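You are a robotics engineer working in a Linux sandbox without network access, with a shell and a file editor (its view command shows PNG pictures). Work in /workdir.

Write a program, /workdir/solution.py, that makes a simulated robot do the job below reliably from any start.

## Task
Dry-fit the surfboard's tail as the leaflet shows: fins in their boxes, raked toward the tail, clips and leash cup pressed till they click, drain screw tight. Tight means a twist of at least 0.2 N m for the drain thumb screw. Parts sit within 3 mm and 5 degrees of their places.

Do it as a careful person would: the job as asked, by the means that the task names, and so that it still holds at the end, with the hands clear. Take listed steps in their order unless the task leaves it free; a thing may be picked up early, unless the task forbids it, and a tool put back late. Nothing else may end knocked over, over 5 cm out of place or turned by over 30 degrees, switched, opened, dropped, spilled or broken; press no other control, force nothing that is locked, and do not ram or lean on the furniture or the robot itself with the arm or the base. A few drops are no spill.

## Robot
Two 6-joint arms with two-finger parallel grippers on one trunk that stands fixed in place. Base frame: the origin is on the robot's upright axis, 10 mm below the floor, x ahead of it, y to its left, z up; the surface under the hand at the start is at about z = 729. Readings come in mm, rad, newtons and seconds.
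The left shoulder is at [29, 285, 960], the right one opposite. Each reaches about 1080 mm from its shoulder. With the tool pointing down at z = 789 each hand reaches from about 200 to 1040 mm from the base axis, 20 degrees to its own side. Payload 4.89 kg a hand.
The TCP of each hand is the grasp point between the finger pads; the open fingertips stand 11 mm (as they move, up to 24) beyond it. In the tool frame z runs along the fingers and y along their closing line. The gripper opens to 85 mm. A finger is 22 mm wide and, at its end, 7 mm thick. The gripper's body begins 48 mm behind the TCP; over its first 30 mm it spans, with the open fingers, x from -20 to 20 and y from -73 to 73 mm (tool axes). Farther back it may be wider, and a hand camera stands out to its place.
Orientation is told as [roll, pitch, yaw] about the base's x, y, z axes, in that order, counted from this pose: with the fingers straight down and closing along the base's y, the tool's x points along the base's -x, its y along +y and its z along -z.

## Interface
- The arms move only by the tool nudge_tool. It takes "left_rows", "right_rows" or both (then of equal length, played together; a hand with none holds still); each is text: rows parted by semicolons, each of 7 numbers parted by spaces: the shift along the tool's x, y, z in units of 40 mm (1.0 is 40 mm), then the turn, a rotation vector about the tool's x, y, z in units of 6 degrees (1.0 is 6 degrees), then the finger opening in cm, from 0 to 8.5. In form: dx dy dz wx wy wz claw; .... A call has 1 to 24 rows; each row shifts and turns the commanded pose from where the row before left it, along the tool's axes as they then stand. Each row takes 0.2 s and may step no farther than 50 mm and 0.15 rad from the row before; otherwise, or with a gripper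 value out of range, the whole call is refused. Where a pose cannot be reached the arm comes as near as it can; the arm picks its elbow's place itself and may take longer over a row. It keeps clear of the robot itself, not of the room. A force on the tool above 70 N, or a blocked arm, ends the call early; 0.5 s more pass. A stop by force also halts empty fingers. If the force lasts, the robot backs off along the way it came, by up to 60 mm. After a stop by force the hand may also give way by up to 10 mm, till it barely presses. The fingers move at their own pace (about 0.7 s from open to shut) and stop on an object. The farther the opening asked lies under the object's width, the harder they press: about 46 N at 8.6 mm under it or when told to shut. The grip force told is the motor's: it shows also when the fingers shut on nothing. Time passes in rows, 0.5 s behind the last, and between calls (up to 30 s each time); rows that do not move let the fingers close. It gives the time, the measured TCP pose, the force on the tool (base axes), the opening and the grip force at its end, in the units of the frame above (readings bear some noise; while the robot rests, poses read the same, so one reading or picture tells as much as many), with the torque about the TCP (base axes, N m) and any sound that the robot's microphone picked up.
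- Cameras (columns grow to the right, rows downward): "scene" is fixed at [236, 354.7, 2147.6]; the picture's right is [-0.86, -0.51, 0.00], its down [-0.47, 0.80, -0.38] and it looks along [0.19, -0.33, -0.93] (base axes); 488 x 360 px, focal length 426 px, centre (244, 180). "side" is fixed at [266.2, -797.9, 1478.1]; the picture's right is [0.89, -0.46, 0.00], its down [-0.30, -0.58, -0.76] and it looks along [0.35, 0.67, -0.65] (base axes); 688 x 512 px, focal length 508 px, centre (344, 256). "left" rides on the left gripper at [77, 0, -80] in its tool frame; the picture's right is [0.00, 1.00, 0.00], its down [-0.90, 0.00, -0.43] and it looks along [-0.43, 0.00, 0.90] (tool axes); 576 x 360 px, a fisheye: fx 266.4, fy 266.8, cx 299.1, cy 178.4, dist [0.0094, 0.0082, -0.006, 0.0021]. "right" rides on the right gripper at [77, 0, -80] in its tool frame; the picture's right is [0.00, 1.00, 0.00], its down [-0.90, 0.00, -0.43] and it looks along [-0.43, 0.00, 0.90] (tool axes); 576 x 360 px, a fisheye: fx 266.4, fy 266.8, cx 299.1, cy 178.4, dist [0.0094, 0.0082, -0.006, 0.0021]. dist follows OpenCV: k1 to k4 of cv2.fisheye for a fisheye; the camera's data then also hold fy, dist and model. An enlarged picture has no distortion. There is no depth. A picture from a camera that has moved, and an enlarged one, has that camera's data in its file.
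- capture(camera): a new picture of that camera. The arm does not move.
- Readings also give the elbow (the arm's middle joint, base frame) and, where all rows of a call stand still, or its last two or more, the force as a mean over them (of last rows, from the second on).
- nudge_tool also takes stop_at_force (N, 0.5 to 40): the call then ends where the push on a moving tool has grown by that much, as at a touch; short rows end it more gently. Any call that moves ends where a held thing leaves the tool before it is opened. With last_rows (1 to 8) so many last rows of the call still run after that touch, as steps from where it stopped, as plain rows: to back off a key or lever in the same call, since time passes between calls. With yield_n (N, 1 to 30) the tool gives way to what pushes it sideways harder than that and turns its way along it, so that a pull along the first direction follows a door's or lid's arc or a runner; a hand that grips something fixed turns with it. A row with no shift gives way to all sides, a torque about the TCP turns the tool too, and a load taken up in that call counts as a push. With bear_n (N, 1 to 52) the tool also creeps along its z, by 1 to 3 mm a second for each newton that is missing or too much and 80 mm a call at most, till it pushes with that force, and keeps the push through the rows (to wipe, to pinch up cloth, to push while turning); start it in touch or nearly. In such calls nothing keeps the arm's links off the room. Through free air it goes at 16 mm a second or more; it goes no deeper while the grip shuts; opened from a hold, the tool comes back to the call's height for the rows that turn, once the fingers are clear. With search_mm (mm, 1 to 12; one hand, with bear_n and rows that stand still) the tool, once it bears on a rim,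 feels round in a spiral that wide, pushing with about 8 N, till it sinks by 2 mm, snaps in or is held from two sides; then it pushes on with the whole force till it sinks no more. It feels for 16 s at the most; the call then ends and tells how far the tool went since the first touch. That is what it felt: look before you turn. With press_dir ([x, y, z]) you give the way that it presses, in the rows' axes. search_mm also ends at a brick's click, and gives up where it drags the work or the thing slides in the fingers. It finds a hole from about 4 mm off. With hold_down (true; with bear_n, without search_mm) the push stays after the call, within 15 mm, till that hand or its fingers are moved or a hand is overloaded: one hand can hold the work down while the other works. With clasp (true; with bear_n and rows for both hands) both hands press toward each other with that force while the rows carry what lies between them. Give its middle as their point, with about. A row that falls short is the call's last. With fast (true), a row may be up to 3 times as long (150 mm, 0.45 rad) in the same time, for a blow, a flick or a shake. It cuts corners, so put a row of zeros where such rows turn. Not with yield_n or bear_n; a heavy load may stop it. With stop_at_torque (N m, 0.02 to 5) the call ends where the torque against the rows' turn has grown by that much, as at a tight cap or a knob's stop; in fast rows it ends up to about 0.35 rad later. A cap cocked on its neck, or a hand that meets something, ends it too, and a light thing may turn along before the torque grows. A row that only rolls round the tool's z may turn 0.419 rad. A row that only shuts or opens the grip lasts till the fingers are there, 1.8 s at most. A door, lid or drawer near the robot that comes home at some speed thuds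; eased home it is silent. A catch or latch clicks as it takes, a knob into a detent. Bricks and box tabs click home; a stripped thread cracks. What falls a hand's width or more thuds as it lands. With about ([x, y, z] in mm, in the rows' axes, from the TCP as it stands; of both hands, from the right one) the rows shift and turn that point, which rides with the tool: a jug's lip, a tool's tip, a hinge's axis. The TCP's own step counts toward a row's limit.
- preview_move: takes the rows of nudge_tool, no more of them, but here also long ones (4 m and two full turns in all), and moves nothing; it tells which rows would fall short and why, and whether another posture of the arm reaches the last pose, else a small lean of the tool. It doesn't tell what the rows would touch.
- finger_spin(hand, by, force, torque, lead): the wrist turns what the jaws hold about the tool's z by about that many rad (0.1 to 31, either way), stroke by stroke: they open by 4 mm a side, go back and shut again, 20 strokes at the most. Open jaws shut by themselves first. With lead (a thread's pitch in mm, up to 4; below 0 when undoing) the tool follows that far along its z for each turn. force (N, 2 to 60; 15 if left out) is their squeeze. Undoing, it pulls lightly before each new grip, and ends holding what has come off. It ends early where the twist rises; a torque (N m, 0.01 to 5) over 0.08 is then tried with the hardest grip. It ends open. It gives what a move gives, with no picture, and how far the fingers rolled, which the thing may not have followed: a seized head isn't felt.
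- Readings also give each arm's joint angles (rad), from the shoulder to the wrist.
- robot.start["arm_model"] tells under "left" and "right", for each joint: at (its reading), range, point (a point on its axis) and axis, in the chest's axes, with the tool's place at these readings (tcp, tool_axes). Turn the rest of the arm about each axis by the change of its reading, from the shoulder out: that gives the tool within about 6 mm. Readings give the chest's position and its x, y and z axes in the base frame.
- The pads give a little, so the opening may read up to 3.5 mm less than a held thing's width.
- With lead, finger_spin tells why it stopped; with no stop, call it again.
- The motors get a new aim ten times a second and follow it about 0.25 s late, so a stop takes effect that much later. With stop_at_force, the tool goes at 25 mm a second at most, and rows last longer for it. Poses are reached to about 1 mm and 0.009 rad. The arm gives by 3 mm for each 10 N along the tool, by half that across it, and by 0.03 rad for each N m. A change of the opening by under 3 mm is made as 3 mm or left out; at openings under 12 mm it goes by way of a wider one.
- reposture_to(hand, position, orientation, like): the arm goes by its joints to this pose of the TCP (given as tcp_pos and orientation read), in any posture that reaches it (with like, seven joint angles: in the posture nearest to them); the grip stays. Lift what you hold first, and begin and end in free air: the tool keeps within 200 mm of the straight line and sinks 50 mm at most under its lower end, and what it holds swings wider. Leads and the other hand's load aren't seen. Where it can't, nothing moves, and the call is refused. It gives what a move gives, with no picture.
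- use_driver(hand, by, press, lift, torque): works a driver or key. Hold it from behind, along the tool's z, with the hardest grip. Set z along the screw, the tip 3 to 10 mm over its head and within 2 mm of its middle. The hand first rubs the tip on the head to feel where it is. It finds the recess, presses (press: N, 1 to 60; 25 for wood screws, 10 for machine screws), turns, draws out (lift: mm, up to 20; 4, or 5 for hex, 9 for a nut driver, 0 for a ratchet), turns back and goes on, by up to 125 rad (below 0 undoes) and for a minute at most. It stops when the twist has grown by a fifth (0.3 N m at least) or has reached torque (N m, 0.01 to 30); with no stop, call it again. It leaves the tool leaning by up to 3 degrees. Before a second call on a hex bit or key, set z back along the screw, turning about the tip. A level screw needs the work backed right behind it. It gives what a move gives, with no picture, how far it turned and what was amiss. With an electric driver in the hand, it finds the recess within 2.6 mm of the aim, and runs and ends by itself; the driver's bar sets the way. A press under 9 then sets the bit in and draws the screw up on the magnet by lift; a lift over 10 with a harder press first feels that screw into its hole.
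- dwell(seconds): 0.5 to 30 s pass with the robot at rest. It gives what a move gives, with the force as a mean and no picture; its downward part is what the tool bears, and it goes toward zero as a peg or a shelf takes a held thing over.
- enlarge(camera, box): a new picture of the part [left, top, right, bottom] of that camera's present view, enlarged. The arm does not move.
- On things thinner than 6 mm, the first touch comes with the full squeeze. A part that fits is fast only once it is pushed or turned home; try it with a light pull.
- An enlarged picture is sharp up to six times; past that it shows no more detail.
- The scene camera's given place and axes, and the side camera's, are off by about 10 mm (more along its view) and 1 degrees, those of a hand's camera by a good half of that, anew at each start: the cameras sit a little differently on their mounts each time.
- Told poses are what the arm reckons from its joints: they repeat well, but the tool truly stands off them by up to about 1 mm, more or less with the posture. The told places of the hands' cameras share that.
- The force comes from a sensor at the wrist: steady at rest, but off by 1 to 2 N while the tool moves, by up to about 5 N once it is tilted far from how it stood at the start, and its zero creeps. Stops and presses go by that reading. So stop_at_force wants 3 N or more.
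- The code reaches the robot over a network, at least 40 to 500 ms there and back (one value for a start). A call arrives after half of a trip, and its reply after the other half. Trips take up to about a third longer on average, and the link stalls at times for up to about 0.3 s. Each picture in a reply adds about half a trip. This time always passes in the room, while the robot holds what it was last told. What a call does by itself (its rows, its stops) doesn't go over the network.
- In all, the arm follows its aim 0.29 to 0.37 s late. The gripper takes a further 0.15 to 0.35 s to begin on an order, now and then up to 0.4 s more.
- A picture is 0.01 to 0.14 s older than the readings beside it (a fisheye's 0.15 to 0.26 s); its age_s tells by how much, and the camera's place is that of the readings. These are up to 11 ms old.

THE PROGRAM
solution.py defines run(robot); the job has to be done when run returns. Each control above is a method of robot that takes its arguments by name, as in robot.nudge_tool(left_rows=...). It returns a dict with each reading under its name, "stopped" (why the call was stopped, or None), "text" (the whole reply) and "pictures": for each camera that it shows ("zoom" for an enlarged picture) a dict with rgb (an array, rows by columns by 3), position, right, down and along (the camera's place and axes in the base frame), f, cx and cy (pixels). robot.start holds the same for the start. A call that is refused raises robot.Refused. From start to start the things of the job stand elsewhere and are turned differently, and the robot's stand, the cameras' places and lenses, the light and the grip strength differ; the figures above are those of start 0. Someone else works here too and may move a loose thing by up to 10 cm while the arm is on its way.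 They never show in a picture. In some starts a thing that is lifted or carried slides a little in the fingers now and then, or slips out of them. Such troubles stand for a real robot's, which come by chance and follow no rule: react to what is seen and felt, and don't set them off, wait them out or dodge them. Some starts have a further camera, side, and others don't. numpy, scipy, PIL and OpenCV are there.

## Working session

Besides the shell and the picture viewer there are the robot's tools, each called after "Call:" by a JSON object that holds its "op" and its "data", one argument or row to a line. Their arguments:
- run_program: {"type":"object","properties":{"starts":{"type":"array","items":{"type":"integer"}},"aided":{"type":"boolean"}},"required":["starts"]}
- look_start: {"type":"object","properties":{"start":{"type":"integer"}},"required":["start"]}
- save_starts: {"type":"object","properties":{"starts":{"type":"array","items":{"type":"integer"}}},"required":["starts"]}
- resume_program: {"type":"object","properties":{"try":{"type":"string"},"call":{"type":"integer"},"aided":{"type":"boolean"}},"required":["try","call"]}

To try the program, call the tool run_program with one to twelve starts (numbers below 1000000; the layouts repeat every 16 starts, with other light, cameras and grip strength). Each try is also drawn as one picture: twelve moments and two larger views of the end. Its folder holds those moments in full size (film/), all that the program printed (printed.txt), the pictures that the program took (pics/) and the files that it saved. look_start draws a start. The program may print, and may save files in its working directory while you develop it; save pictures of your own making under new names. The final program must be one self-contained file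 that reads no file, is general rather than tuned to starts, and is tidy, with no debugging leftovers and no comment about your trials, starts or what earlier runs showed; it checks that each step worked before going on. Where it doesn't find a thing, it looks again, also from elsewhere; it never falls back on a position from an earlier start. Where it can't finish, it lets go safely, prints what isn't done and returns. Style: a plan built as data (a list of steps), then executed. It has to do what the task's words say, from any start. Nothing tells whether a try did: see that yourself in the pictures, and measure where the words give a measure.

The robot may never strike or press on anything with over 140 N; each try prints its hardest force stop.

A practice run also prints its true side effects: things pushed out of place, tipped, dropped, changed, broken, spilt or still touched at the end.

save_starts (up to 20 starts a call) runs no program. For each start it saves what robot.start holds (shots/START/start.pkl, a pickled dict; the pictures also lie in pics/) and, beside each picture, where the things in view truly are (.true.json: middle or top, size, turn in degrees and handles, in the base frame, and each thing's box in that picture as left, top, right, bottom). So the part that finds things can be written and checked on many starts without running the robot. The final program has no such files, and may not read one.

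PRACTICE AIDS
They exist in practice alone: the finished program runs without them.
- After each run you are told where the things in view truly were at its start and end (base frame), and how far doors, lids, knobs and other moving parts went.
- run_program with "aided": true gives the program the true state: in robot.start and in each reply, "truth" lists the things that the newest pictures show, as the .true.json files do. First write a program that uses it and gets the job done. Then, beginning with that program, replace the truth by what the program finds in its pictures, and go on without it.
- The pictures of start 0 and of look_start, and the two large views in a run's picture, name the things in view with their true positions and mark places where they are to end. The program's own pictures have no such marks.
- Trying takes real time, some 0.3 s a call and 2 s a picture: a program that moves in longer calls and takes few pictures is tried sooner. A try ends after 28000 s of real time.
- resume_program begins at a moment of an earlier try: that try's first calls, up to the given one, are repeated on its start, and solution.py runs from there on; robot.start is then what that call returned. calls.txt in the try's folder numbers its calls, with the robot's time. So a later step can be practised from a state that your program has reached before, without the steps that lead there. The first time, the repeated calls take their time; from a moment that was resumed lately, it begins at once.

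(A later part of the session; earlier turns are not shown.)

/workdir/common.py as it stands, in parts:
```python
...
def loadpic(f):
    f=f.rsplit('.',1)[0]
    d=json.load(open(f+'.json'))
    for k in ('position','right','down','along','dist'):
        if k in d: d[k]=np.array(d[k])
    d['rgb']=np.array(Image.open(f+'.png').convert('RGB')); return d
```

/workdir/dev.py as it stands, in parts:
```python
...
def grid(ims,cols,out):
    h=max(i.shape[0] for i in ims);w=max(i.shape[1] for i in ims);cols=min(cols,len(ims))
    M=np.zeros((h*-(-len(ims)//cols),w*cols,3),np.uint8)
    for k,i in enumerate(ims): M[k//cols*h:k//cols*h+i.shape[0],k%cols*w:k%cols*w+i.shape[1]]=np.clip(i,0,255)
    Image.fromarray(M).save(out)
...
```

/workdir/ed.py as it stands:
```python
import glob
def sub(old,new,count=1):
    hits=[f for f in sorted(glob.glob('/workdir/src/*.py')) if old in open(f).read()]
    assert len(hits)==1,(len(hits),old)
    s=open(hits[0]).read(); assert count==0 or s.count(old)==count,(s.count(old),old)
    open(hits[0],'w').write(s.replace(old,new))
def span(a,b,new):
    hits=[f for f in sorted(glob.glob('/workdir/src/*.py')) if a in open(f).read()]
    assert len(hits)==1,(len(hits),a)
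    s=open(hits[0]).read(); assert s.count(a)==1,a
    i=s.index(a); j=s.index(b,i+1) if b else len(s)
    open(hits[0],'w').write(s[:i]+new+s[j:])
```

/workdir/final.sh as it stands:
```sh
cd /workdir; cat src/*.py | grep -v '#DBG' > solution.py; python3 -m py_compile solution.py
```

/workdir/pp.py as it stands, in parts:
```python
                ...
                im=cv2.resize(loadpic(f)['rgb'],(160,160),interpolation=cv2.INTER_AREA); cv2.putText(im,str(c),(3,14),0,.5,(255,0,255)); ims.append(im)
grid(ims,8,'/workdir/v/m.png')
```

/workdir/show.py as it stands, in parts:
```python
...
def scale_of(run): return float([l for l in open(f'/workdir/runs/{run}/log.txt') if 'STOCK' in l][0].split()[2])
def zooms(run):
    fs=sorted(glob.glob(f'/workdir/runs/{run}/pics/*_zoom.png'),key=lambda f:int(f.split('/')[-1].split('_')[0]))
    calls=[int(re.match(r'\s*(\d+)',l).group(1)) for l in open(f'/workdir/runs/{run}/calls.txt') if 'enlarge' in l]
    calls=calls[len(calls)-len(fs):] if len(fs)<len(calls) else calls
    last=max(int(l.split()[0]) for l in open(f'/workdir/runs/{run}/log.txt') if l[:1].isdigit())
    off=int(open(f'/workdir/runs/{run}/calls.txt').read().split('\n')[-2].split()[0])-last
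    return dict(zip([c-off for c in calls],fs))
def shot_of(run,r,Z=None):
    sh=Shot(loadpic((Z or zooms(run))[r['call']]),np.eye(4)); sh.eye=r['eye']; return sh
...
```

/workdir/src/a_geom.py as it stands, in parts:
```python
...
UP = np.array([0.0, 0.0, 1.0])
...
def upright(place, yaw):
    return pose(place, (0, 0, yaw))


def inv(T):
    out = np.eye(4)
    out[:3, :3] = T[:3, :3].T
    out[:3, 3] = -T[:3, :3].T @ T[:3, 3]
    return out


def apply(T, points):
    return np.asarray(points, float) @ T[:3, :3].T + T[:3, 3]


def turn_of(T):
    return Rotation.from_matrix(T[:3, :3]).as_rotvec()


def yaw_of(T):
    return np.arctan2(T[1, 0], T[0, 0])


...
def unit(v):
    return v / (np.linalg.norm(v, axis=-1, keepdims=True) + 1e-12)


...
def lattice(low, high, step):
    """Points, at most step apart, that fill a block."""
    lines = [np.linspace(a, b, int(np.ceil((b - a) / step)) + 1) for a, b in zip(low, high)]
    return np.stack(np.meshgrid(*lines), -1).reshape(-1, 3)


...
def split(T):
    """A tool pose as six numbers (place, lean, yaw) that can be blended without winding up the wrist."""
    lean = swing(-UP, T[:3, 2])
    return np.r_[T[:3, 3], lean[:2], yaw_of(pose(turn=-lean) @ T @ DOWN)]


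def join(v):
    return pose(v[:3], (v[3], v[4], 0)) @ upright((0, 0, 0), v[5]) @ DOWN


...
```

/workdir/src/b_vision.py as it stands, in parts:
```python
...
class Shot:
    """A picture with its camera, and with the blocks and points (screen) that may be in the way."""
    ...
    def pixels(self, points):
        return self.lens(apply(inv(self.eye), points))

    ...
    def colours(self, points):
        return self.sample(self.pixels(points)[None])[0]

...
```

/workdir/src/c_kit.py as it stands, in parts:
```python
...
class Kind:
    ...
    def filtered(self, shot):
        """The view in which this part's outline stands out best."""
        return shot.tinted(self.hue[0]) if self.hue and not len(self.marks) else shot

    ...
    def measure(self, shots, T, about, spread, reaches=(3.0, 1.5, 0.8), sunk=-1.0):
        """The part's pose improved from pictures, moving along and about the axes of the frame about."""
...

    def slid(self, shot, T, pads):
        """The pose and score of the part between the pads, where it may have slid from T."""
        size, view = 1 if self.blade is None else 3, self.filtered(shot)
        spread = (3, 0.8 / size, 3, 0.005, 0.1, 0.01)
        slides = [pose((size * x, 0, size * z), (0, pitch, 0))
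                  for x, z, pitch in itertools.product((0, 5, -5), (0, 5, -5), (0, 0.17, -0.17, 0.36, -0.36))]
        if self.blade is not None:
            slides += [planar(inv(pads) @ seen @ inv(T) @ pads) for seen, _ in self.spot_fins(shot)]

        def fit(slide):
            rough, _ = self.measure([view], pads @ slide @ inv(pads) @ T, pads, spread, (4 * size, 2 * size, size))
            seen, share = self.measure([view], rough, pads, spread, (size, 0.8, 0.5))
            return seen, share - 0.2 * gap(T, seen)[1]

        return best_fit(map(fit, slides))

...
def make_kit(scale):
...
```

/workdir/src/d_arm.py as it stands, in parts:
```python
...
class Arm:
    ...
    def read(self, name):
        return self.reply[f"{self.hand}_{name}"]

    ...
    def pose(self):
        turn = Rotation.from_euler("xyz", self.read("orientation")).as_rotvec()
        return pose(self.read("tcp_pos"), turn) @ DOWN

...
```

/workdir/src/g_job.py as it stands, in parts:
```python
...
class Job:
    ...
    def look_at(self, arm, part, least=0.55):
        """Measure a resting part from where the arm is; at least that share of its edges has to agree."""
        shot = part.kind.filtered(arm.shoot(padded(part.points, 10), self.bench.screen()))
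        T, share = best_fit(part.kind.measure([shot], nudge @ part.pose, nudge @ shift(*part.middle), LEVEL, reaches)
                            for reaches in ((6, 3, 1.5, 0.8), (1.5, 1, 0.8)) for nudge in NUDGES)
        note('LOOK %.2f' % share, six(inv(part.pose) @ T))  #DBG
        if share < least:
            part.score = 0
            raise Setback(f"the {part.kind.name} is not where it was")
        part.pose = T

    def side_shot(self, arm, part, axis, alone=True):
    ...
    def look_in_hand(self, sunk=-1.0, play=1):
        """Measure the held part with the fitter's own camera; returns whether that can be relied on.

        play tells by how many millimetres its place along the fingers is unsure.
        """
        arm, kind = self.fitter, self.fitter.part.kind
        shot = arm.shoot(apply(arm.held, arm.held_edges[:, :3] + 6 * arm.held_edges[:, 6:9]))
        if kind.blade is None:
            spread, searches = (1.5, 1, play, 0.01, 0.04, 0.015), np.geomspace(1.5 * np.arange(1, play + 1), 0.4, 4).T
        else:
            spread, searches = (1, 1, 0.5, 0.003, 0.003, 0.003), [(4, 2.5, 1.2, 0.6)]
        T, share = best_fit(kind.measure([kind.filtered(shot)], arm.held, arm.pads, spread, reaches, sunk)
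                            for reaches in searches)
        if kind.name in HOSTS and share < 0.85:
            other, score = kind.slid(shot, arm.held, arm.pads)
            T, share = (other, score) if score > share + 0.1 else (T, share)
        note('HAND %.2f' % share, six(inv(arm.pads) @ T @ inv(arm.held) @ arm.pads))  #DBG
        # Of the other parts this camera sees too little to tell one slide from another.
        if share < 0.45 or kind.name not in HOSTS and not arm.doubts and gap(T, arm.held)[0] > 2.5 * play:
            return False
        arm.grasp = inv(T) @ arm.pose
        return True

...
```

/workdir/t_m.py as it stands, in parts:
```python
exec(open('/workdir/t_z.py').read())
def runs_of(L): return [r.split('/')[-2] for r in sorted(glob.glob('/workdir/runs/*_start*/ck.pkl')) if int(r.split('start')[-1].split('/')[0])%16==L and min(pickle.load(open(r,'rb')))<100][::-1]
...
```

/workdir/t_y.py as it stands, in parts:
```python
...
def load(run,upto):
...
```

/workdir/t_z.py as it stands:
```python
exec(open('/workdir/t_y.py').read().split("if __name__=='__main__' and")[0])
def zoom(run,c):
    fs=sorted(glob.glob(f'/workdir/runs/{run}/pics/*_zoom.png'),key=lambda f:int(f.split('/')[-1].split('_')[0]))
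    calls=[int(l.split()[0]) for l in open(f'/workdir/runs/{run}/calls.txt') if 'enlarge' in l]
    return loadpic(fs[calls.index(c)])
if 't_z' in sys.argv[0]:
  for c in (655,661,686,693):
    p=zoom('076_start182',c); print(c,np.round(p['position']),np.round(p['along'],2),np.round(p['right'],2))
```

Call:
{"op": "resume_program", "data": {
  "try": "076_start182",
  "call": 647
}}

```text
start 182: the program ran to its end; ended at 1788 s after 41 calls; force stops 0; side effects: none; picture: runs/080_start182/film.png
truly, at the start (base frame, mm): long fin box middle [730.0, -178.0, 732.0], turned -102.0 degrees; keel fin middle [778.0, -459.0, 814.0], turned 71.0 degrees; short fin box middle [587.0, -209.0, 732.0], turned -103.0 degrees; small side fin middle [583.0, -391.0, 785.0], turned 71.0 degrees; short fin box middle [860.0, -192.0, 732.0], turned -106.0 degrees; small side fin middle [632.0, -408.0, 785.0], turned 71.0 degrees; medium fin box middle [783.0, -157.0, 732.0], turned -103.0 degrees; large side fin middle [680.0, -427.0, 795.0], turned 71.0 degrees; medium fin box middle [684.0, -151.0, 732.0], turned -104.0 degrees; large side fin middle [729.0, -444.0, 795.0], turned 71.0 degrees; drain collar middle [528.0, 0.0, 732.0], turned -101.0 degrees; lock clip middle [469.0, -456.0, 741.0], turned -103.0 degrees; lock clip middle [481.0, -408.0, 741.0], turned -103.0 degrees; lock clip middle [492.0, -359.0, 741.0], turned -103.0 degrees; lock clip middle [504.0, -311.0, 741.0], turned -103.0 degrees; lock clip middle [515.0, -263.0, 741.0], turned -103.0 degrees
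truly, at the end (base frame, mm): long fin box middle [750.0, 123.0, 791.0], turned -102.0 degrees; keel fin middle [744.0, 97.0, 870.0], turned 78.0 degrees; short fin box middle [640.0, 130.0, 791.0], turned -102.0 degrees; small side fin middle [634.0, 103.0, 842.0], turned 78.0 degrees; short fin box middle [854.0, 86.0, 791.0], turned -102.0 degrees; small side fin middle [848.0, 59.0, 842.0], turned 78.0 degrees; medium fin box middle [937.0, 225.0, 791.0], turned -102.0 degrees; large side fin middle [612.0, 263.0, 852.0], turned 79.0 degrees; medium fin box middle [618.0, 291.0, 791.0], turned -102.0 degrees; large side fin middle [931.0, 197.0, 852.0], turned 78.0 degrees; drain collar middle [785.0, 297.0, 791.0], turned -65.0 degrees; lock clip middle [469.0, -456.0, 741.0], turned -103.0 degrees; lock clip middle [481.0, -408.0, 741.0], turned -103.0 degrees; lock clip middle [649.0, 174.0, 805.0], turned 78.0 degrees; lock clip middle [949.0, 280.0, 805.0], turned 78.0 degrees; lock clip middle [629.0, 345.0, 805.0], turned -102.0 degrees
DONE
```

```bash
cd /workdir && sh final.sh; for r in 079_start192 080_start182; do grep "GAUGE\|HAND\|SUNK\|SETB\|hand_over\|PROUD" runs/$r/log.txt | cut -c1-90; done
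```

```text
641 > hand_over right [640.00 -150.00 839.00 | -0 910 3007] [0.00 0.00 39.30 | 3142 -0 0]
655 GAUGE 0.77 [0.12 0.07 -1.64 | 2 -26 0]
656 HAND 0.97 [-0.70 -0.20 1.30 | -6 26 5]
661 HAND 0.99 [0.03 0.12 0.07 | -5 -3 3]
665 SUNK 9.9 of 10.4
671 PROUD 1.6
677 PROUD -0.1
666 GAUGE 0.88 [0.15 0.76 0.21 | 1 2 -2]
667 HAND 0.99 [-0.65 -0.16 1.32 | -1 17 2]
671 HAND 0.99 [-0.43 0.02 0.52 | -1 6 -0]
676 SUNK 10.1 of 9.9
682 PROUD 1.1
685 PROUD -0.6
```

```bash
cd /workdir && sh final.sh && awk 'length>120' solution.py; grep -n "DBG\|note(" solution.py; cp -r src bak/src_1505; cp solution.py bak/final_1505.py; wc -l solution.py
```

```text
2139 solution.py
```

Call:
{"op": "run_program", "data": {
  "starts": [193,194,195,196,197,198,199,200,201,202,203,204]
}}

```text
start 193: the program ran to its end; ended at 1589 s after 632 calls; force stops 0; side effects: none; picture: runs/081_start193/film.png
truly, at the start (base frame, mm): long fin box middle [738.0, -63.0, 722.0], turned -93.0 degrees; keel fin middle [871.0, -329.0, 804.0], turned 104.0 degrees; short fin box middle [614.0, -121.0, 722.0], turned -94.0 degrees; small side fin middle [673.0, -378.0, 776.0], turned 104.0 degrees; short fin box middle [849.0, -85.0, 722.0], turned -86.0 degrees; small side fin middle [722.0, -366.0, 776.0], turned 104.0 degrees; medium fin box middle [791.0, -50.0, 722.0], turned -91.0 degrees; large side fin middle [772.0, -355.0, 786.0], turned 104.0 degrees; medium fin box middle [681.0, -20.0, 722.0], turned -98.0 degrees; large side fin middle [821.0, -343.0, 786.0], turned 104.0 degrees; drain collar middle [599.0, 6.0, 722.0], turned -61.0 degrees; lock clip middle [487.0, -374.0, 732.0], turned -98.0 degrees; lock clip middle [493.0, -326.0, 732.0], turned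 -98.0 degrees; lock clip middle [499.0, -277.0, 732.0], turned -98.0 degrees; lock clip middle [506.0, -228.0, 732.0], turned -98.0 degrees; lock clip middle [512.0, -180.0, 732.0], turned -98.0 degrees
truly, at the end (base frame, mm): long fin box middle [689.0, 234.0, 781.0], turned -91.0 degrees; keel fin middle [689.0, 207.0, 860.0], turned 89.0 degrees; short fin box middle [580.0, 220.0, 781.0], turned -91.0 degrees; small side fin middle [580.0, 193.0, 832.0], turned 89.0 degrees; short fin box middle [796.0, 217.0, 781.0], turned -91.0 degrees; small side fin middle [796.0, 190.0, 832.0], turned 89.0 degrees; medium fin box middle [852.0, 368.0, 781.0], turned -91.0 degrees; large side fin middle [529.0, 345.0, 842.0], turned 89.0 degrees; medium fin box middle [529.0, 373.0, 781.0], turned -91.0 degrees; large side fin middle [852.0, 340.0, 842.0], turned 89.0 degrees; drain collar middle [691.0, 410.0, 781.0], turned -2.0 degrees; lock clip middle [690.0, 303.0, 795.0], turned -91.0 degrees; lock clip middle [797.0, 262.0, 795.0], turned 89.0 degrees; lock clip middle [581.0, 265.0, 795.0], turned -91.0 degrees; lock clip middle [853.0, 423.0, 795.0], turned -91.0 degrees; lock clip middle [530.0, 428.0, 795.0], turned -91.0 degrees
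setback: the fingers did not close on the cup
the tail is fitted

start 194: the program ran to its end; ended at 1960 s after 805 calls; force stops 0; side effects: none; picture: runs/081_start194/film.png
truly, at the start (base frame, mm): long fin box middle [860.0, -38.0, 739.0], turned -90.0 degrees; keel fin middle [999.0, -284.0, 820.0], turned 89.0 degrees; short fin box middle [716.0, 65.0, 739.0], turned -99.0 degrees; small side fin middle [799.0, -281.0, 792.0], turned 89.0 degrees; short fin box middle [980.0, 17.0, 739.0], turned -93.0 degrees; small side fin middle [849.0, -282.0, 792.0], turned 89.0 degrees; medium fin box middle [913.0, -16.0, 739.0], turned -88.0 degrees; large side fin middle [899.0, -284.0, 801.0], turned 89.0 degrees; medium fin box middle [804.0, -46.0, 739.0], turned -80.0 degrees; large side fin middle [949.0, -285.0, 801.0], turned 89.0 degrees; drain collar middle [592.0, 107.0, 739.0], turned -93.0 degrees; lock clip middle [639.0, -347.0, 749.0], turned -97.0 degrees; lock clip middle [645.0, -299.0, 749.0], turned -97.0 degrees; lock clip middle [651.0, -251.0, 749.0], turned -97.0 degrees; lock clip middle [658.0, -204.0, 749.0], turned -97.0 degrees; lock clip middle [664.0, -156.0, 749.0], turned -97.0 degrees
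truly, at the end (base frame, mm): long fin box middle [784.0, 312.0, 797.0], turned -85.0 degrees; keel fin middle [786.0, 286.0, 874.0], turned 95.0 degrees; short fin box middle [680.0, 289.0, 797.0], turned -85.0 degrees; small side fin middle [682.0, 262.0, 847.0], turned 95.0 degrees; short fin box middle [890.0, 306.0, 797.0], turned -85.0 degrees; small side fin middle [893.0, 279.0, 847.0], turned 95.0 degrees; medium fin box middle [932.0, 460.0, 797.0], turned -85.0 degrees; large side fin middle [618.0, 405.0, 856.0], turned 95.0 degrees; medium fin box middle [615.0, 433.0, 797.0], turned -85.0 degrees; large side fin middle [934.0, 432.0, 856.0], turned 95.0 degrees; drain collar middle [770.0, 485.0, 797.0], turned -41.0 degrees; lock clip middle [778.0, 380.0, 810.0], turned -85.0 degrees; lock clip middle [887.0, 351.0, 810.0], turned 95.0 degrees; lock clip middle [676.0, 333.0, 810.0], turned 95.0 degrees; lock clip middle [927.0, 513.0, 810.0], turned -85.0 degrees; lock clip middle [610.0, 487.0, 810.0], turned -85.0 degrees
setback: the left arm was held up: stopped in row 17 (left hand): the held thing left the tool; the commanded pose is now the measured one
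setback: the left arm was held up: stopped in row 7 (left hand): the held thing left the tool; the commanded pose is now the measured one
setback: the left arm was held up: stopped in row 7 (left hand): the held thing left the tool; the commanded pose is now the measured one
setback: the clip has shifted in the fingers
setback: the left arm was held up: stopped in row 4 (left hand): the held thing left the tool; the commanded pose is now the measured one
the tail is fitted

start 195: the program ran to its end; ended at 1802 s after 707 calls; force stops 0; side effects: none; picture: runs/081_start195/film.png
truly, at the start (base frame, mm): long fin box middle [724.0, 12.0, 724.0], turned -91.0 degrees; keel fin middle [852.0, -210.0, 810.0], turned 101.0 degrees; short fin box middle [563.0, 4.0, 724.0], turned -79.0 degrees; small side fin middle [641.0, -250.0, 780.0], turned 101.0 degrees; short fin box middle [837.0, 15.0, 724.0], turned -81.0 degrees; small side fin middle [694.0, -240.0, 780.0], turned 101.0 degrees; medium fin box middle [785.0, 25.0, 724.0], turned -83.0 degrees; large side fin middle [747.0, -231.0, 790.0], turned 101.0 degrees; medium fin box middle [660.0, -30.0, 724.0], turned -85.0 degrees; large side fin middle [800.0, -221.0, 790.0], turned 101.0 degrees; drain collar middle [458.0, 240.0, 724.0], turned -69.0 degrees; lock clip middle [523.0, -268.0, 734.0], turned -82.0 degrees; lock clip middle [516.0, -216.0, 734.0], turned -82.0 degrees; lock clip middle [508.0, -165.0, 734.0], turned -82.0 degrees; lock clip middle [500.0, -114.0, 734.0], turned -82.0 degrees; lock clip middle [493.0, -63.0, 734.0], turned -82.0 degrees
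truly, at the end (base frame, mm): long fin box middle [640.0, 341.0, 786.0], turned -83.0 degrees; keel fin middle [643.0, 313.0, 869.0], turned 97.0 degrees; short fin box middle [529.0, 313.0, 786.0], turned 97.0 degrees; small side fin middle [532.0, 284.0, 839.0], turned 97.0 degrees; short fin box middle [754.0, 338.0, 786.0], turned -84.0 degrees; small side fin middle [757.0, 310.0, 839.0], turned 96.0 degrees; medium fin box middle [793.0, 504.0, 786.0], turned -84.0 degrees; large side fin middle [458.0, 436.0, 849.0], turned 96.0 degrees; medium fin box middle [454.0, 466.0, 786.0], turned -84.0 degrees; large side fin middle [797.0, 474.0, 849.0], turned 96.0 degrees; drain collar middle [619.0, 526.0, 786.0], turned -145.0 degrees; lock clip middle [632.0, 414.0, 800.0], turned 98.0 degrees; lock clip middle [749.0, 385.0, 800.0], turned 96.0 degrees; lock clip middle [523.0, 360.0, 800.0], turned -84.0 degrees; lock clip middle [787.0, 561.0, 800.0], turned -84.0 degrees; lock clip middle [448.0, 523.0, 800.0], turned -84.0 degrees
setback: the short box is not where it was
setback: the left arm was held up: stopped in row 17 (left hand): the held thing left the tool; the commanded pose is now the measured one
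the tail is fitted

start 196: the program ran to its end; ended at 1653 s after 678 calls; force stops 0; side effects: none; picture: runs/081_start196/film.png
truly, at the start (base frame, mm): long fin box middle [741.0, 55.0, 732.0], turned -78.0 degrees; keel fin middle [828.0, -173.0, 811.0], turned 110.0 degrees; short fin box middle [584.0, -9.0, 732.0], turned -82.0 degrees; small side fin middle [643.0, -240.0, 783.0], turned 110.0 degrees; short fin box middle [857.0, 41.0, 732.0], turned -100.0 degrees; small side fin middle [689.0, -224.0, 783.0], turned 110.0 degrees; medium fin box middle [795.0, 47.0, 732.0], turned -83.0 degrees; large side fin middle [736.0, -208.0, 793.0], turned 110.0 degrees; medium fin box middle [659.0, 66.0, 732.0], turned -74.0 degrees; large side fin middle [782.0, -191.0, 793.0], turned 110.0 degrees; drain collar middle [491.0, 236.0, 732.0], turned -56.0 degrees; lock clip middle [517.0, -217.0, 741.0], turned -91.0 degrees; lock clip middle [517.0, -169.0, 741.0], turned -91.0 degrees; lock clip middle [518.0, -122.0, 741.0], turned -91.0 degrees; lock clip middle [518.0, -75.0, 741.0], turned -91.0 degrees; lock clip middle [519.0, -27.0, 741.0], turned -91.0 degrees
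truly, at the end (base frame, mm): long fin box middle [648.0, 364.0, 789.0], turned -83.0 degrees; keel fin middle [652.0, 338.0, 865.0], turned 97.0 degrees; short fin box middle [546.0, 337.0, 789.0], turned -83.0 degrees; small side fin middle [550.0, 310.0, 837.0], turned 97.0 degrees; short fin box middle [753.0, 363.0, 789.0], turned -83.0 degrees; small side fin middle [757.0, 337.0, 837.0], turned 97.0 degrees; medium fin box middle [786.0, 515.0, 789.0], turned -83.0 degrees; large side fin middle [480.0, 448.0, 847.0], turned 97.0 degrees; medium fin box middle [477.0, 476.0, 789.0], turned -83.0 degrees; large side fin middle [790.0, 487.0, 847.0], turned 97.0 degrees; drain collar middle [627.0, 532.0, 789.0], turned -122.0 degrees; lock clip middle [640.0, 430.0, 802.0], turned 97.0 degrees; lock clip middle [748.0, 406.0, 802.0], turned -83.0 degrees; lock clip middle [541.0, 380.0, 802.0], turned -83.0 degrees; lock clip middle [780.0, 567.0, 802.0], turned -83.0 degrees; lock clip middle [470.0, 528.0, 802.0], turned -83.0 degrees
setback: the left arm has met something
setback: the fingers did not close on the cup
the tail is fitted

start 197: the simulator could not run this start; take another

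start 198: the program ran to its end; ended at 1920 s after 767 calls; force stops 0; side effects: none; picture: runs/081_start198/film.png
truly, at the start (base frame, mm): long fin box middle [730.0, -178.0, 732.0], turned -102.0 degrees; keel fin middle [778.0, -459.0, 814.0], turned 71.0 degrees; short fin box middle [587.0, -209.0, 732.0], turned -103.0 degrees; small side fin middle [584.0, -391.0, 785.0], turned 71.0 degrees; short fin box middle [860.0, -191.0, 732.0], turned -106.0 degrees; small side fin middle [632.0, -408.0, 785.0], turned 71.0 degrees; medium fin box middle [783.0, -157.0, 732.0], turned -103.0 degrees; large side fin middle [680.0, -426.0, 795.0], turned 71.0 degrees; medium fin box middle [684.0, -150.0, 732.0], turned -104.0 degrees; large side fin middle [729.0, -443.0, 795.0], turned 71.0 degrees; drain collar middle [528.0, 0.0, 732.0], turned -101.0 degrees; lock clip middle [470.0, -455.0, 741.0], turned -103.0 degrees; lock clip middle [481.0, -407.0, 741.0], turned -103.0 degrees; lock clip middle [492.0, -359.0, 741.0], turned -103.0 degrees; lock clip middle [504.0, -311.0, 741.0], turned -103.0 degrees; lock clip middle [515.0, -263.0, 741.0], turned -103.0 degrees
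truly, at the end (base frame, mm): long fin box middle [750.0, 123.0, 791.0], turned -102.0 degrees; keel fin middle [744.0, 97.0, 870.0], turned 78.0 degrees; short fin box middle [640.0, 130.0, 791.0], turned 78.0 degrees; small side fin middle [634.0, 103.0, 842.0], turned 78.0 degrees; short fin box middle [853.0, 86.0, 791.0], turned -102.0 degrees; small side fin middle [847.0, 59.0, 842.0], turned 78.0 degrees; medium fin box middle [938.0, 226.0, 791.0], turned -101.0 degrees; large side fin middle [612.0, 263.0, 852.0], turned 78.0 degrees; medium fin box middle [618.0, 292.0, 791.0], turned -102.0 degrees; large side fin middle [932.0, 197.0, 852.0], turned 79.0 degrees; drain collar middle [785.0, 297.0, 791.0], turned -106.0 degrees; lock clip middle [764.0, 192.0, 805.0], turned -101.0 degrees; lock clip middle [862.0, 131.0, 805.0], turned 78.0 degrees; lock clip middle [649.0, 175.0, 805.0], turned 78.0 degrees; lock clip middle [948.0, 280.0, 805.0], turned 79.0 degrees; lock clip middle [629.0, 345.0, 805.0], turned -102.0 degrees
setback: the short box is not where it was
setback: the left arm was held up: stopped in row 4 (left hand): the held thing left the tool; the commanded pose is now the measured one
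setback: the left arm was held up: stopped in row 7 (left hand): the held thing left the tool; the commanded pose is now the measured one
the tail is fitted

start 199: the program ran to its end; ended at 1699 s after 654 calls; force stops 1, the hardest at 71 N; side effects: none; picture: runs/081_start199/film.png
truly, at the start (base frame, mm): long fin box middle [720.0, -152.0, 729.0], turned -105.0 degrees; keel fin middle [871.0, -496.0, 818.0], turned 64.0 degrees; short fin box middle [589.0, -145.0, 729.0], turned -98.0 degrees; small side fin middle [671.0, -400.0, 787.0], turned 64.0 degrees; short fin box middle [838.0, -230.0, 729.0], turned -99.0 degrees; small side fin middle [721.0, -424.0, 787.0], turned 64.0 degrees; medium fin box middle [787.0, -188.0, 729.0], turned -97.0 degrees; large side fin middle [770.0, -450.0, 798.0], turned 64.0 degrees; medium fin box middle [654.0, -159.0, 729.0], turned -99.0 degrees; large side fin middle [820.0, -474.0, 798.0], turned 64.0 degrees; drain collar middle [540.0, 14.0, 729.0], turned -61.0 degrees; lock clip middle [446.0, -408.0, 739.0], turned -99.0 degrees; lock clip middle [454.0, -355.0, 739.0], turned -99.0 degrees; lock clip middle [462.0, -303.0, 739.0], turned -99.0 degrees; lock clip middle [471.0, -250.0, 739.0], turned -99.0 degrees; lock clip middle [479.0, -197.0, 739.0], turned -99.0 degrees
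truly, at the end (base frame, mm): long fin box middle [724.0, 165.0, 793.0], turned -99.0 degrees; keel fin middle [720.0, 136.0, 879.0], turned 81.0 degrees; short fin box middle [606.0, 166.0, 793.0], turned -98.0 degrees; small side fin middle [601.0, 137.0, 848.0], turned 82.0 degrees; short fin box middle [838.0, 132.0, 793.0], turned -99.0 degrees; small side fin middle [834.0, 103.0, 848.0], turned 81.0 degrees; medium fin box middle [921.0, 287.0, 793.0], turned 82.0 degrees; large side fin middle [568.0, 308.0, 859.0], turned 81.0 degrees; medium fin box middle [572.0, 339.0, 793.0], turned -99.0 degrees; large side fin middle [916.0, 256.0, 859.0], turned 81.0 degrees; drain collar middle [752.0, 356.0, 793.0], turned -143.0 degrees; lock clip middle [735.0, 240.0, 808.0], turned -99.0 degrees; lock clip middle [845.0, 180.0, 808.0], turned 82.0 degrees; lock clip middle [613.0, 215.0, 808.0], turned -98.0 degrees; lock clip middle [930.0, 346.0, 808.0], turned -99.0 degrees; lock clip middle [581.0, 398.0, 808.0], turned -99.0 degrees
the tail is fitted

start 200: the program ran to its end; ended at 1699 s after 652 calls; force stops 0; side effects: none; picture: runs/081_start200/film.png
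truly, at the start (base frame, mm): long fin box middle [723.0, -65.0, 722.0], turned -87.0 degrees; keel fin middle [783.0, -405.0, 803.0], turned 66.0 degrees; short fin box middle [543.0, -21.0, 722.0], turned -98.0 degrees; small side fin middle [599.0, -324.0, 775.0], turned 66.0 degrees; short fin box middle [857.0, -93.0, 722.0], turned -88.0 degrees; small side fin middle [645.0, -345.0, 775.0], turned 66.0 degrees; medium fin box middle [793.0, -111.0, 722.0], turned -84.0 degrees; large side fin middle [690.0, -366.0, 784.0], turned 66.0 degrees; medium fin box middle [661.0, -56.0, 722.0], turned -84.0 degrees; large side fin middle [736.0, -386.0, 784.0], turned 66.0 degrees; drain collar middle [446.0, 141.0, 722.0], turned -82.0 degrees; lock clip middle [501.0, -372.0, 731.0], turned -90.0 degrees; lock clip middle [501.0, -324.0, 731.0], turned -90.0 degrees; lock clip middle [501.0, -276.0, 731.0], turned -90.0 degrees; lock clip middle [501.0, -227.0, 731.0], turned -90.0 degrees; lock clip middle [500.0, -179.0, 731.0], turned -90.0 degrees
truly, at the end (base frame, mm): long fin box middle [688.0, 227.0, 780.0], turned -92.0 degrees; keel fin middle [690.0, 201.0, 858.0], turned 88.0 degrees; short fin box middle [581.0, 215.0, 780.0], turned -92.0 degrees; small side fin middle [581.0, 189.0, 830.0], turned 88.0 degrees; short fin box middle [794.0, 209.0, 780.0], turned -92.0 degrees; small side fin middle [793.0, 183.0, 830.0], turned 88.0 degrees; medium fin box middle [851.0, 358.0, 780.0], turned -92.0 degrees; large side fin middle [531.0, 339.0, 839.0], turned 89.0 degrees; medium fin box middle [532.0, 367.0, 780.0], turned -92.0 degrees; large side fin middle [850.0, 330.0, 839.0], turned 88.0 degrees; drain collar middle [692.0, 401.0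, 780.0], turned -115.0 degrees; lock clip middle [690.0, 295.0, 793.0], turned -92.0 degrees; lock clip middle [795.0, 254.0, 793.0], turned 88.0 degrees; lock clip middle [582.0, 260.0, 793.0], turned -92.0 degrees; lock clip middle [853.0, 412.0, 793.0], turned -92.0 degrees; lock clip middle [534.0, 421.0, 793.0], turned -92.0 degrees
setback: the small fin has shifted in the fingers
setback: the small fin has shifted in the fingers
the tail is fitted

start 201: the program ran to its end; ended at 1813 s after 715 calls; force stops 0; side effects: none; picture: runs/081_start201/film.png
truly, at the start (base frame, mm): long fin box middle [723.0, -133.0, 725.0], turned -87.0 degrees; keel fin middle [834.0, -376.0, 811.0], turned 83.0 degrees; short fin box middle [600.0, -156.0, 725.0], turned -94.0 degrees; small side fin middle [620.0, -349.0, 781.0], turned 83.0 degrees; short fin box middle [851.0, -106.0, 725.0], turned -104.0 degrees; small side fin middle [673.0, -355.0, 781.0], turned 83.0 degrees; medium fin box middle [784.0, -108.0, 725.0], turned -90.0 degrees; large side fin middle [727.0, -364.0, 791.0], turned 83.0 degrees; medium fin box middle [658.0, -88.0, 725.0], turned -98.0 degrees; large side fin middle [780.0, -370.0, 791.0], turned 83.0 degrees; drain collar middle [531.0, 16.0, 725.0], turned -125.0 degrees; lock clip middle [495.0, -419.0, 735.0], turned -96.0 degrees; lock clip middle [501.0, -367.0, 735.0], turned -96.0 degrees; lock clip middle [507.0, -316.0, 735.0], turned -96.0 degrees; lock clip middle [512.0, -264.0, 735.0], turned -96.0 degrees; lock clip middle [518.0, -213.0, 735.0], turned -96.0 degrees
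truly, at the end (base frame, mm): long fin box middle [695.0, 216.0, 787.0], turned -93.0 degrees; keel fin middle [694.0, 187.0, 870.0], turned 87.0 degrees; short fin box middle [581.0, 205.0, 787.0], turned -93.0 degrees; small side fin middle [579.0, 177.0, 840.0], turned 87.0 degrees; short fin box middle [808.0, 195.0, 787.0], turned 87.0 degrees; small side fin middle [807.0, 166.0, 840.0], turned 87.0 degrees; medium fin box middle [872.0, 352.0, 787.0], turned -93.0 degrees; large side fin middle [530.0, 338.0, 850.0], turned 87.0 degrees; medium fin box middle [531.0, 368.0, 787.0], turned -93.0 degrees; large side fin middle [871.0, 322.0, 850.0], turned 87.0 degrees; drain collar middle [704.0, 401.0, 787.0], turned 147.0 degrees; lock clip middle [698.0, 289.0, 801.0], turned -92.0 degrees; lock clip middle [810.0, 242.0, 801.0], turned 87.0 degrees; lock clip middle [583.0, 253.0, 801.0], turned 87.0 degrees; lock clip middle [875.0, 410.0, 801.0], turned 87.0 degrees; lock clip middle [534.0, 426.0, 801.0], turned -92.0 degrees
setback: the left arm was held up: stopped in row 24 (left hand): the held thing left the tool; the commanded pose is now the measured one
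setback: the left arm was held up: stopped in row 21 (left hand): the held thing left the tool; the commanded pose is now the measured one
setback: the left arm was held up: stopped in row 13 (left hand): the held thing left the tool; the commanded pose is now the measured one
the tail is fitted

start 202: the program ran to its end; ended at 1559 s after 615 calls; force stops 0; side effects: none; picture: runs/081_start202/film.png
truly, at the start (base frame, mm): long fin box middle [721.0, -88.0, 727.0], turned -95.0 degrees; keel fin middle [756.0, -442.0, 814.0], turned 68.0 degrees; short fin box middle [583.0, -153.0, 727.0], turned -100.0 degrees; small side fin middle [554.0, -363.0, 784.0], turned 68.0 degrees; short fin box middle [826.0, -186.0, 727.0], turned -96.0 degrees; small side fin middle [605.0, -383.0, 784.0], turned 68.0 degrees; medium fin box middle [770.0, -163.0, 727.0], turned -95.0 degrees; large side fin middle [655.0, -404.0, 794.0], turned 68.0 degrees; medium fin box middle [647.0, -160.0, 727.0], turned -106.0 degrees; large side fin middle [705.0, -424.0, 794.0], turned 68.0 degrees; drain collar middle [483.0, -5.0, 727.0], turned -93.0 degrees; lock clip middle [456.0, -384.0, 737.0], turned -103.0 degrees; lock clip middle [467.0, -333.0, 737.0], turned -103.0 degrees; lock clip middle [479.0, -282.0, 737.0], turned -103.0 degrees; lock clip middle [490.0, -231.0, 737.0], turned -103.0 degrees; lock clip middle [502.0, -180.0, 737.0], turned -103.0 degrees
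truly, at the end (base frame, mm): long fin box middle [713.0, 169.0, 790.0], turned -99.0 degrees; keel fin middle [708.0, 141.0, 874.0], turned 81.0 degrees; short fin box middle [597.0, 171.0, 790.0], turned -99.0 degrees; small side fin middle [593.0, 142.0, 843.0], turned 81.0 degrees; short fin box middle [824.0, 135.0, 790.0], turned 81.0 degrees; small side fin middle [819.0, 106.0, 843.0], turned 81.0 degrees; medium fin box middle [905.0, 286.0, 790.0], turned -99.0 degrees; large side fin middle [561.0, 309.0, 854.0], turned 81.0 degrees; medium fin box middle [565.0, 339.0, 790.0], turned -99.0 degrees; large side fin middle [901.0, 256.0, 854.0], turned 81.0 degrees; drain collar middle [741.0, 354.0, 790.0], turned -113.0 degrees; lock clip middle [724.0, 241.0, 804.0], turned -99.0 degrees; lock clip middle [831.0, 183.0, 804.0], turned 81.0 degrees; lock clip middle [604.0, 218.0, 804.0], turned -99.0 degrees; lock clip middle [914.0, 344.0, 804.0], turned -99.0 degrees; lock clip middle [574.0, 397.0, 804.0], turned -99.0 degrees
the tail is fitted

start 203: the program ran to its end; ended at 1534 s after 606 calls; force stops 0; side effects: none; picture: runs/081_start203/film.png
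truly, at the start (base frame, mm): long fin box middle [719.0, 121.0, 737.0], turned -71.0 degrees; keel fin middle [852.0, -140.0, 817.0], turned 103.0 degrees; short fin box middle [590.0, 88.0, 737.0], turned -85.0 degrees; small side fin middle [656.0, -186.0, 789.0], turned 103.0 degrees; short fin box middle [841.0, 86.0, 737.0], turned -76.0 degrees; small side fin middle [705.0, -175.0, 789.0], turned 103.0 degrees; medium fin box middle [786.0, 90.0, 737.0], turned -81.0 degrees; large side fin middle [755.0, -164.0, 799.0], turned 103.0 degrees; medium fin box middle [654.0, 79.0, 737.0], turned -82.0 degrees; large side fin middle [804.0, -153.0, 799.0], turned 103.0 degrees; drain collar middle [560.0, 195.0, 737.0], turned -60.0 degrees; lock clip middle [527.0, -211.0, 746.0], turned -92.0 degrees; lock clip middle [528.0, -163.0, 746.0], turned -92.0 degrees; lock clip middle [529.0, -114.0, 746.0], turned -92.0 degrees; lock clip middle [531.0, -66.0, 746.0], turned -92.0 degrees; lock clip middle [532.0, -18.0, 746.0], turned -92.0 degrees
truly, at the end (base frame, mm): long fin box middle [601.0, 409.0, 795.0], turned -76.0 degrees; keel fin middle [607.0, 384.0, 872.0], turned 104.0 degrees; short fin box middle [500.0, 370.0, 795.0], turned -77.0 degrees; small side fin middle [507.0, 344.0, 844.0], turned 103.0 degrees; short fin box middle [708.0, 420.0, 795.0], turned -76.0 degrees; small side fin middle [714.0, 394.0, 844.0], turned 104.0 degrees; medium fin box middle [724.0, 579.0, 795.0], turned -76.0 degrees; large side fin middle [421.0, 476.0, 854.0], turned 104.0 degrees; medium fin box middle [414.0, 503.0, 795.0], turned -76.0 degrees; large side fin middle [731.0, 550.0, 854.0], turned 104.0 degrees; lock clip middle [584.0, 476.0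, 808.0], turned 104.0 degrees; lock clip middle [697.0, 463.0, 808.0], turned -76.0 degrees; lock clip middle [490.0, 413.0, 808.0], turned -76.0 degrees; lock clip middle [711.0, 631.0, 808.0], turned -76.0 degrees; lock clip middle [401.0, 556.0, 808.0], turned -76.0 degrees; leash cup middle [634.0, 272.0, 795.0], turned -71.0 degrees
the tail is fitted

start 204: the program ran to its end; ended at 1667 s after 579 calls; force stops 0; side effects: none; picture: runs/081_start204/film.png
truly, at the start (base frame, mm): long fin box middle [743.0, 114.0, 722.0], turned -82.0 degrees; keel fin middle [926.0, -148.0, 805.0], turned 93.0 degrees; short fin box middle [594.0, 131.0, 722.0], turned -70.0 degrees; small side fin middle [720.0, -160.0, 776.0], turned 93.0 degrees; short fin box middle [874.0, 117.0, 722.0], turned -78.0 degrees; small side fin middle [772.0, -158.0, 776.0], turned 93.0 degrees; medium fin box middle [796.0, 167.0, 722.0], turned -68.0 degrees; large side fin middle [823.0, -156.0, 786.0], turned 93.0 degrees; medium fin box middle [680.0, 84.0, 722.0], turned -82.0 degrees; large side fin middle [875.0, -153.0, 786.0], turned 93.0 degrees; drain collar middle [424.0, 284.0, 722.0], turned -62.0 degrees; lock clip middle [551.0, -207.0, 732.0], turned -86.0 degrees; lock clip middle [547.0, -158.0, 732.0], turned -86.0 degrees; lock clip middle [544.0, -108.0, 732.0], turned -86.0 degrees; lock clip middle [541.0, -58.0, 732.0], turned -86.0 degrees; lock clip middle [537.0, -9.0, 732.0], turned -86.0 degrees
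truly, at the end (base frame, mm): long fin box middle [632.0, 422.0, 782.0], turned -77.0 degrees; keel fin middle [638.0, 395.0, 862.0], turned 103.0 degrees; short fin box middle [529.0, 383.0, 782.0], turned -77.0 degrees; small side fin middle [535.0, 356.0, 833.0], turned 103.0 degrees; short fin box middle [742.0, 431.0, 782.0], turned -77.0 degrees; small side fin middle [748.0, 404.0, 833.0], turned 103.0 degrees; medium fin box middle [761.0, 594.0, 782.0], turned -77.0 degrees; large side fin middle [447.0, 493.0, 843.0], turned 103.0 degrees; medium fin box middle [441.0, 521.0, 782.0], turned -77.0 degrees; large side fin middle [768.0, 566.0, 843.0], turned 103.0 degrees; drain collar middle [592.0, 596.0, 782.0], turned -73.0 degrees; lock clip middle [616.0, 490.0, 796.0], turned 103.0 degrees; lock clip middle [732.0, 476.0, 796.0], turned -77.0 degrees; lock clip middle [519.0, 427.0, 796.0], turned -77.0 degrees; lock clip middle [749.0, 648.0, 796.0], turned -77.0 degrees; lock clip middle [429.0, 575.0, 796.0], turned -77.0 degrees
the tail is fitted
```

```bash
cd /workdir; grep -n '"cup"\|bar' src/c_kit.py; sed -n '/^def refine/,/^def /p' src/b_vision.py | head -48; cat > t_c.py <<'EOF'
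exec(open('/workdir/t_z.py').read())
def cup_calls(run):
    L=[l.split() for l in open(f'/workdir/runs/{run}/calls.txt')]
    spin=next(int(l[0]) for l in L if 'spin' in l[3]); return [int(l[0]) for l in L if l[3]=='enlarge' and int(l[0])<spin][-6:-3]
if 't_c.py' in sys.argv[0]:
  ims=[]
  for s in (203,202):
    run=f'081_start{s}'
    for c in cup_calls(run)[:2]:
        im=cv2.resize(zoom(run,c)['rgb'],(320,320),interpolation=cv2.INTER_AREA); cv2.putText(im,f'{s} {c}',(3,14),0,.5,(255,0,255)); ims.append(im)
  grid(ims,4,'/workdir/v/m.png')
EOF
python3 t_c.py
```

```text
12:HOSTS = ("short box", "medium box", "long box", "collar", "cup")       # these go into the board itself
20:STOCK = {"short box": 2, "medium box": 2, "long box": 1, "collar": 1, "cup": 1, "screw": 1,
254:    bar = [segment((-7, y, 20.5), (7, y, 20.5), (0, np.sign(y), 0), -1, 1.5) for y in (0.9, -0.9)]
264:        Kind("cup", [solid(28, 0, 0, 24, 1.4)], 20 * scale, None,
265:             marks(circle(22.7, 1, (0, 0, 24)), *bar)),
def refine(views, guess, spread, reaches=(3.0, 1.5, 0.8)):
    """Move a pose till its edges lie on those of the pictures; each view is a shot with its edges.

    spread tells how far off the guess may be, along and about its own axes.
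    Returns the pose and the share of the visible edges that agree with it, in their worse half.
    """
    views = [(shot, edges[shot.shows(apply(guess, edges[:, :3]))]) for shot, edges in views]
    views = [(shot, inv(shot.eye) @ guess, edges) for shot, edges in views if len(edges) >= 8]
    if not views:
        return guess, 0.0
    points, spread, x = np.vstack([edges[:, :3] for *_, edges in views]), np.array(spread, float), np.zeros(6)
    for reach in reaches:
        traces = [shot.trace(moved(seen @ pose(x[:3], x[3:]), edges), reach) for shot, seen, edges in views]
        found, at, across, zoom = map(np.concatenate, zip(*traces))

        def misses(v):
            pixels = np.vstack([shot.lens(apply(seen @ pose(v[:3], v[3:]), edges[:, :3]))
                                for shot, seen, edges in views])
            return (((pixels - at) * across).sum(1) / zoom)[found]

        slope = np.stack([misses(x + 1e-3 * d) - misses(x - 1e-3 * d) for d in np.diag(spread)], 1) / 2e-3
        miss = misses(x)
        for softness in (0.6, 0.4, 0.25, 0.2, 0.2):
            tolerance = np.maximum(softness * reach, 0.4 / zoom[found])
            weighted = slope.T * (800.0 / len(points) / (1 + (miss / tolerance) ** 2))
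            step = np.linalg.solve(weighted @ slope + np.eye(6), weighted @ miss + x / spread)
            x, miss = x - spread * step, miss - slope @ step
    agree = np.zeros(len(points))
    agree[found] = np.maximum(0, 1 - (misses(x) / np.maximum(max(0.7, 0.6 * reach), 1.8 / zoom[found])) ** 2)
    lengthwise = np.argsort(points[:, np.ptp(points, axis=0).argmax()])
    return guess @ pose(x[:3], x[3:]), min(half.mean() for half in np.array_split(agree[lengthwise], 2))


NUDGES = [shift(x, y) for x, y in itertools.product((0, 2, -2), repeat=2)]     # for a fit that may stick


def best_fit(fits):
```

View /workdir/v/m.png

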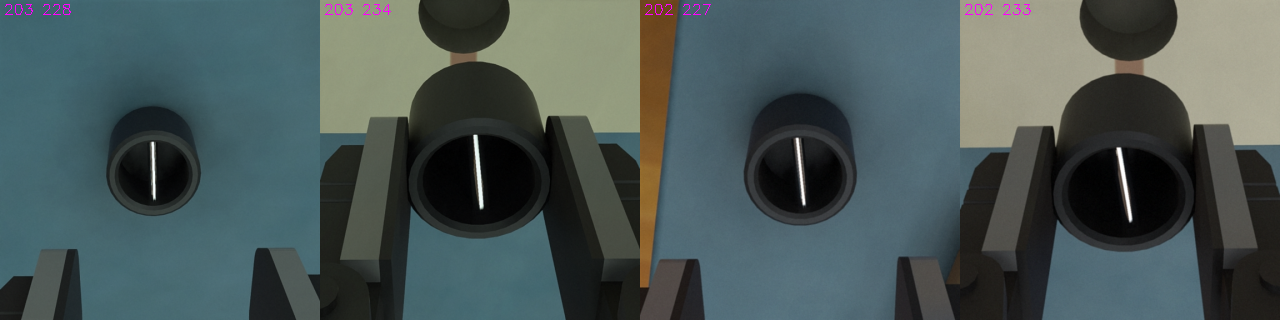

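```bash
cd /workdir && grep -n "def colours" -A7 src/b_vision.py; cat > e1.py <<'EOF'
exec(open('/workdir/ed.py').read())
sub('''    def slid(self, shot, T, pads):
''','''    def aligned(self, shot, T):
        """The pose T; that of the cup, whose outline tells nothing of its turn, with its x axis along the bar."""
        if self.name != "cup" or unit(apply(inv(T), shot.eye[:3, 3]) - self.high[2] * UP)[2] < 0.4:
            return T
        strip = lattice((-7, -3, 0), (7, 3, 0), 0.25) + (self.high[2] - 3.5) * UP

        def sharpness(turned):
            return np.var(np.diff(shot.colours(apply(turned, strip)).reshape(25, -1).mean(1)))

        return max((T @ pose(turn=turn * UP) for turn in np.arange(-np.pi / 2, np.pi / 2, 0.008)), key=sharpness)

    def slid(self, shot, T, pads):
''')
sub('''is not where it was")
        part.pose = T
''','''is not where it was")
        part.pose = part.kind.aligned(shot, T)
''')
sub('''        arm.grasp = inv(T) @ arm.pose
''','''        arm.grasp = inv(kind.aligned(shot, T)) @ arm.pose
''')
EOF
python3 e1.py; cat > t_c2.py <<'EOF'
exec(open('/workdir/t_c.py').read())
ims=[];out=[]
for f in sorted(glob.glob('/workdir/runs/0[45]*/rec.pkl'))[::-1]:
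    run=f.split('/')[-2]
    try: R=[r for r in pickle.load(open(f,'rb')) if r.get('kind')=='cup']; kind=make_kit(scale_of(run))['cup']; Z=zooms(run)
    except Exception: continue
    o=[]
    for who in ('look_at','look_in_hand'):
        rs=[r for r in R if who in r['who']]
        if not rs: continue
        r=max((r for r in rs if r['call']==rs[-1]['call']),key=lambda r:r['q']); sh=shot_of(run,r,Z)
        T=kind.aligned(sh,r['part']); o.append('%.1f'%np.degrees(yaw_of(inv(r['part'])@T)))
        if who=='look_in_hand':
            im=loadpic(Z[r['call']])['rgb'].copy(); z=kind.high[2]-3.5
            P=sh.pixels(apply(T,[(-17,0,z),(-9,0,z),(9,0,z),(17,0,z),(0,0,z),(0,17,z)])).astype(int)
            for a,b in (P[:2],P[2:4]): cv2.line(im,tuple(map(int,a)),tuple(map(int,b)),(255,0,255),2)
            h=int(np.linalg.norm(P[5]-P[4])); ims.append(cv2.resize(cv2.getRectSubPix(im,(2*h,2*h),tuple(map(float,P[4]))),(150,150),interpolation=cv2.INTER_AREA))
    if o: out.append('/'.join(o))
    if len(ims)==24: break
print(*out); grid(ims,8,'/workdir/v/m.png')
for run,mid,yaw,sc in (('081_start200',(688,227,780),88,.965),('076_start184',(688,227,780),88,.965),('076_start185',(695,216,787),87,1.035),('081_start201',(695,216,787),87,1.035),('073_start169',(695,216,787),87,1.035)):
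    kit=make_kit(sc); k=kit['keel']; T=upright(np.array(mid)+UP*(kit['long box'].high[2]/2-k.depth),np.radians(yaw))
    L=[l.split() for l in open(f'/workdir/runs/{run}/calls.txt')]; spin=[int(l[0]) for l in L if 'spin' in l[3]][-1]
    c=[int(l[0]) for l in L if l[3]=='enlarge' and int(l[0])>spin][5]; sh=Shot(zoom(run,c),np.eye(4))
    S,q=k.measure([k.filtered(sh)],T,T,(10,.3,10,.05,.02,.003),(12,6,3,1.5,.8),k.depth); print(run,c,'%.2f'%q,np.degrees(turn_of(inv(T)@S)).round(1))
EOF
timeout 400 python3 t_c2.py
```

```text
87:    def colours(self, points):
88-        return self.sample(self.pixels(points)[None])[0]
89-
90-    def tinted(self, hue):
91-        """The same view in grey, the brighter the more a thing leans toward that hue."""
92-        shot = copy.copy(self)
93-        weights = 80 * np.cos(np.radians(hue - np.array([0, 120, 240], np.float32)))
94-        shot.image = np.dstack([np.clip(100 + np.log(self.image + 20) @ weights, 0, None)] * 3)
2.6/3.0 4.9/4.9 -0.2/-0.6 -2.9/-2.5 1.7/1.7 5.3/4.9 -0.6/-0.6 0.8/1.2 0.3/1.2 -0.2/-0.6 -0.2/-1.1 -3.8/-3.4 0.3/0.3 -0.2/0.3 5.3/5.3 4.0/4.0 0.3/0.8 0.3/0.8 -0.2/-0.2 0.8/1.2 4.4/4.9 -0.2/0.3 1.7/2.1 -3.8/-8.4
081_start200 324 0.55 [3.2 1.9 0. ]
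076_start184 319 0.73 [ 0.6 -0.7 -0.1]
076_start185 338 0.80 [-2.8  1.3 -0. ]
081_start201 377 0.86 [ 0.2  0.8 -0. ]
073_start169 331 0.90 [-0.4  0.2 -0.1]
```

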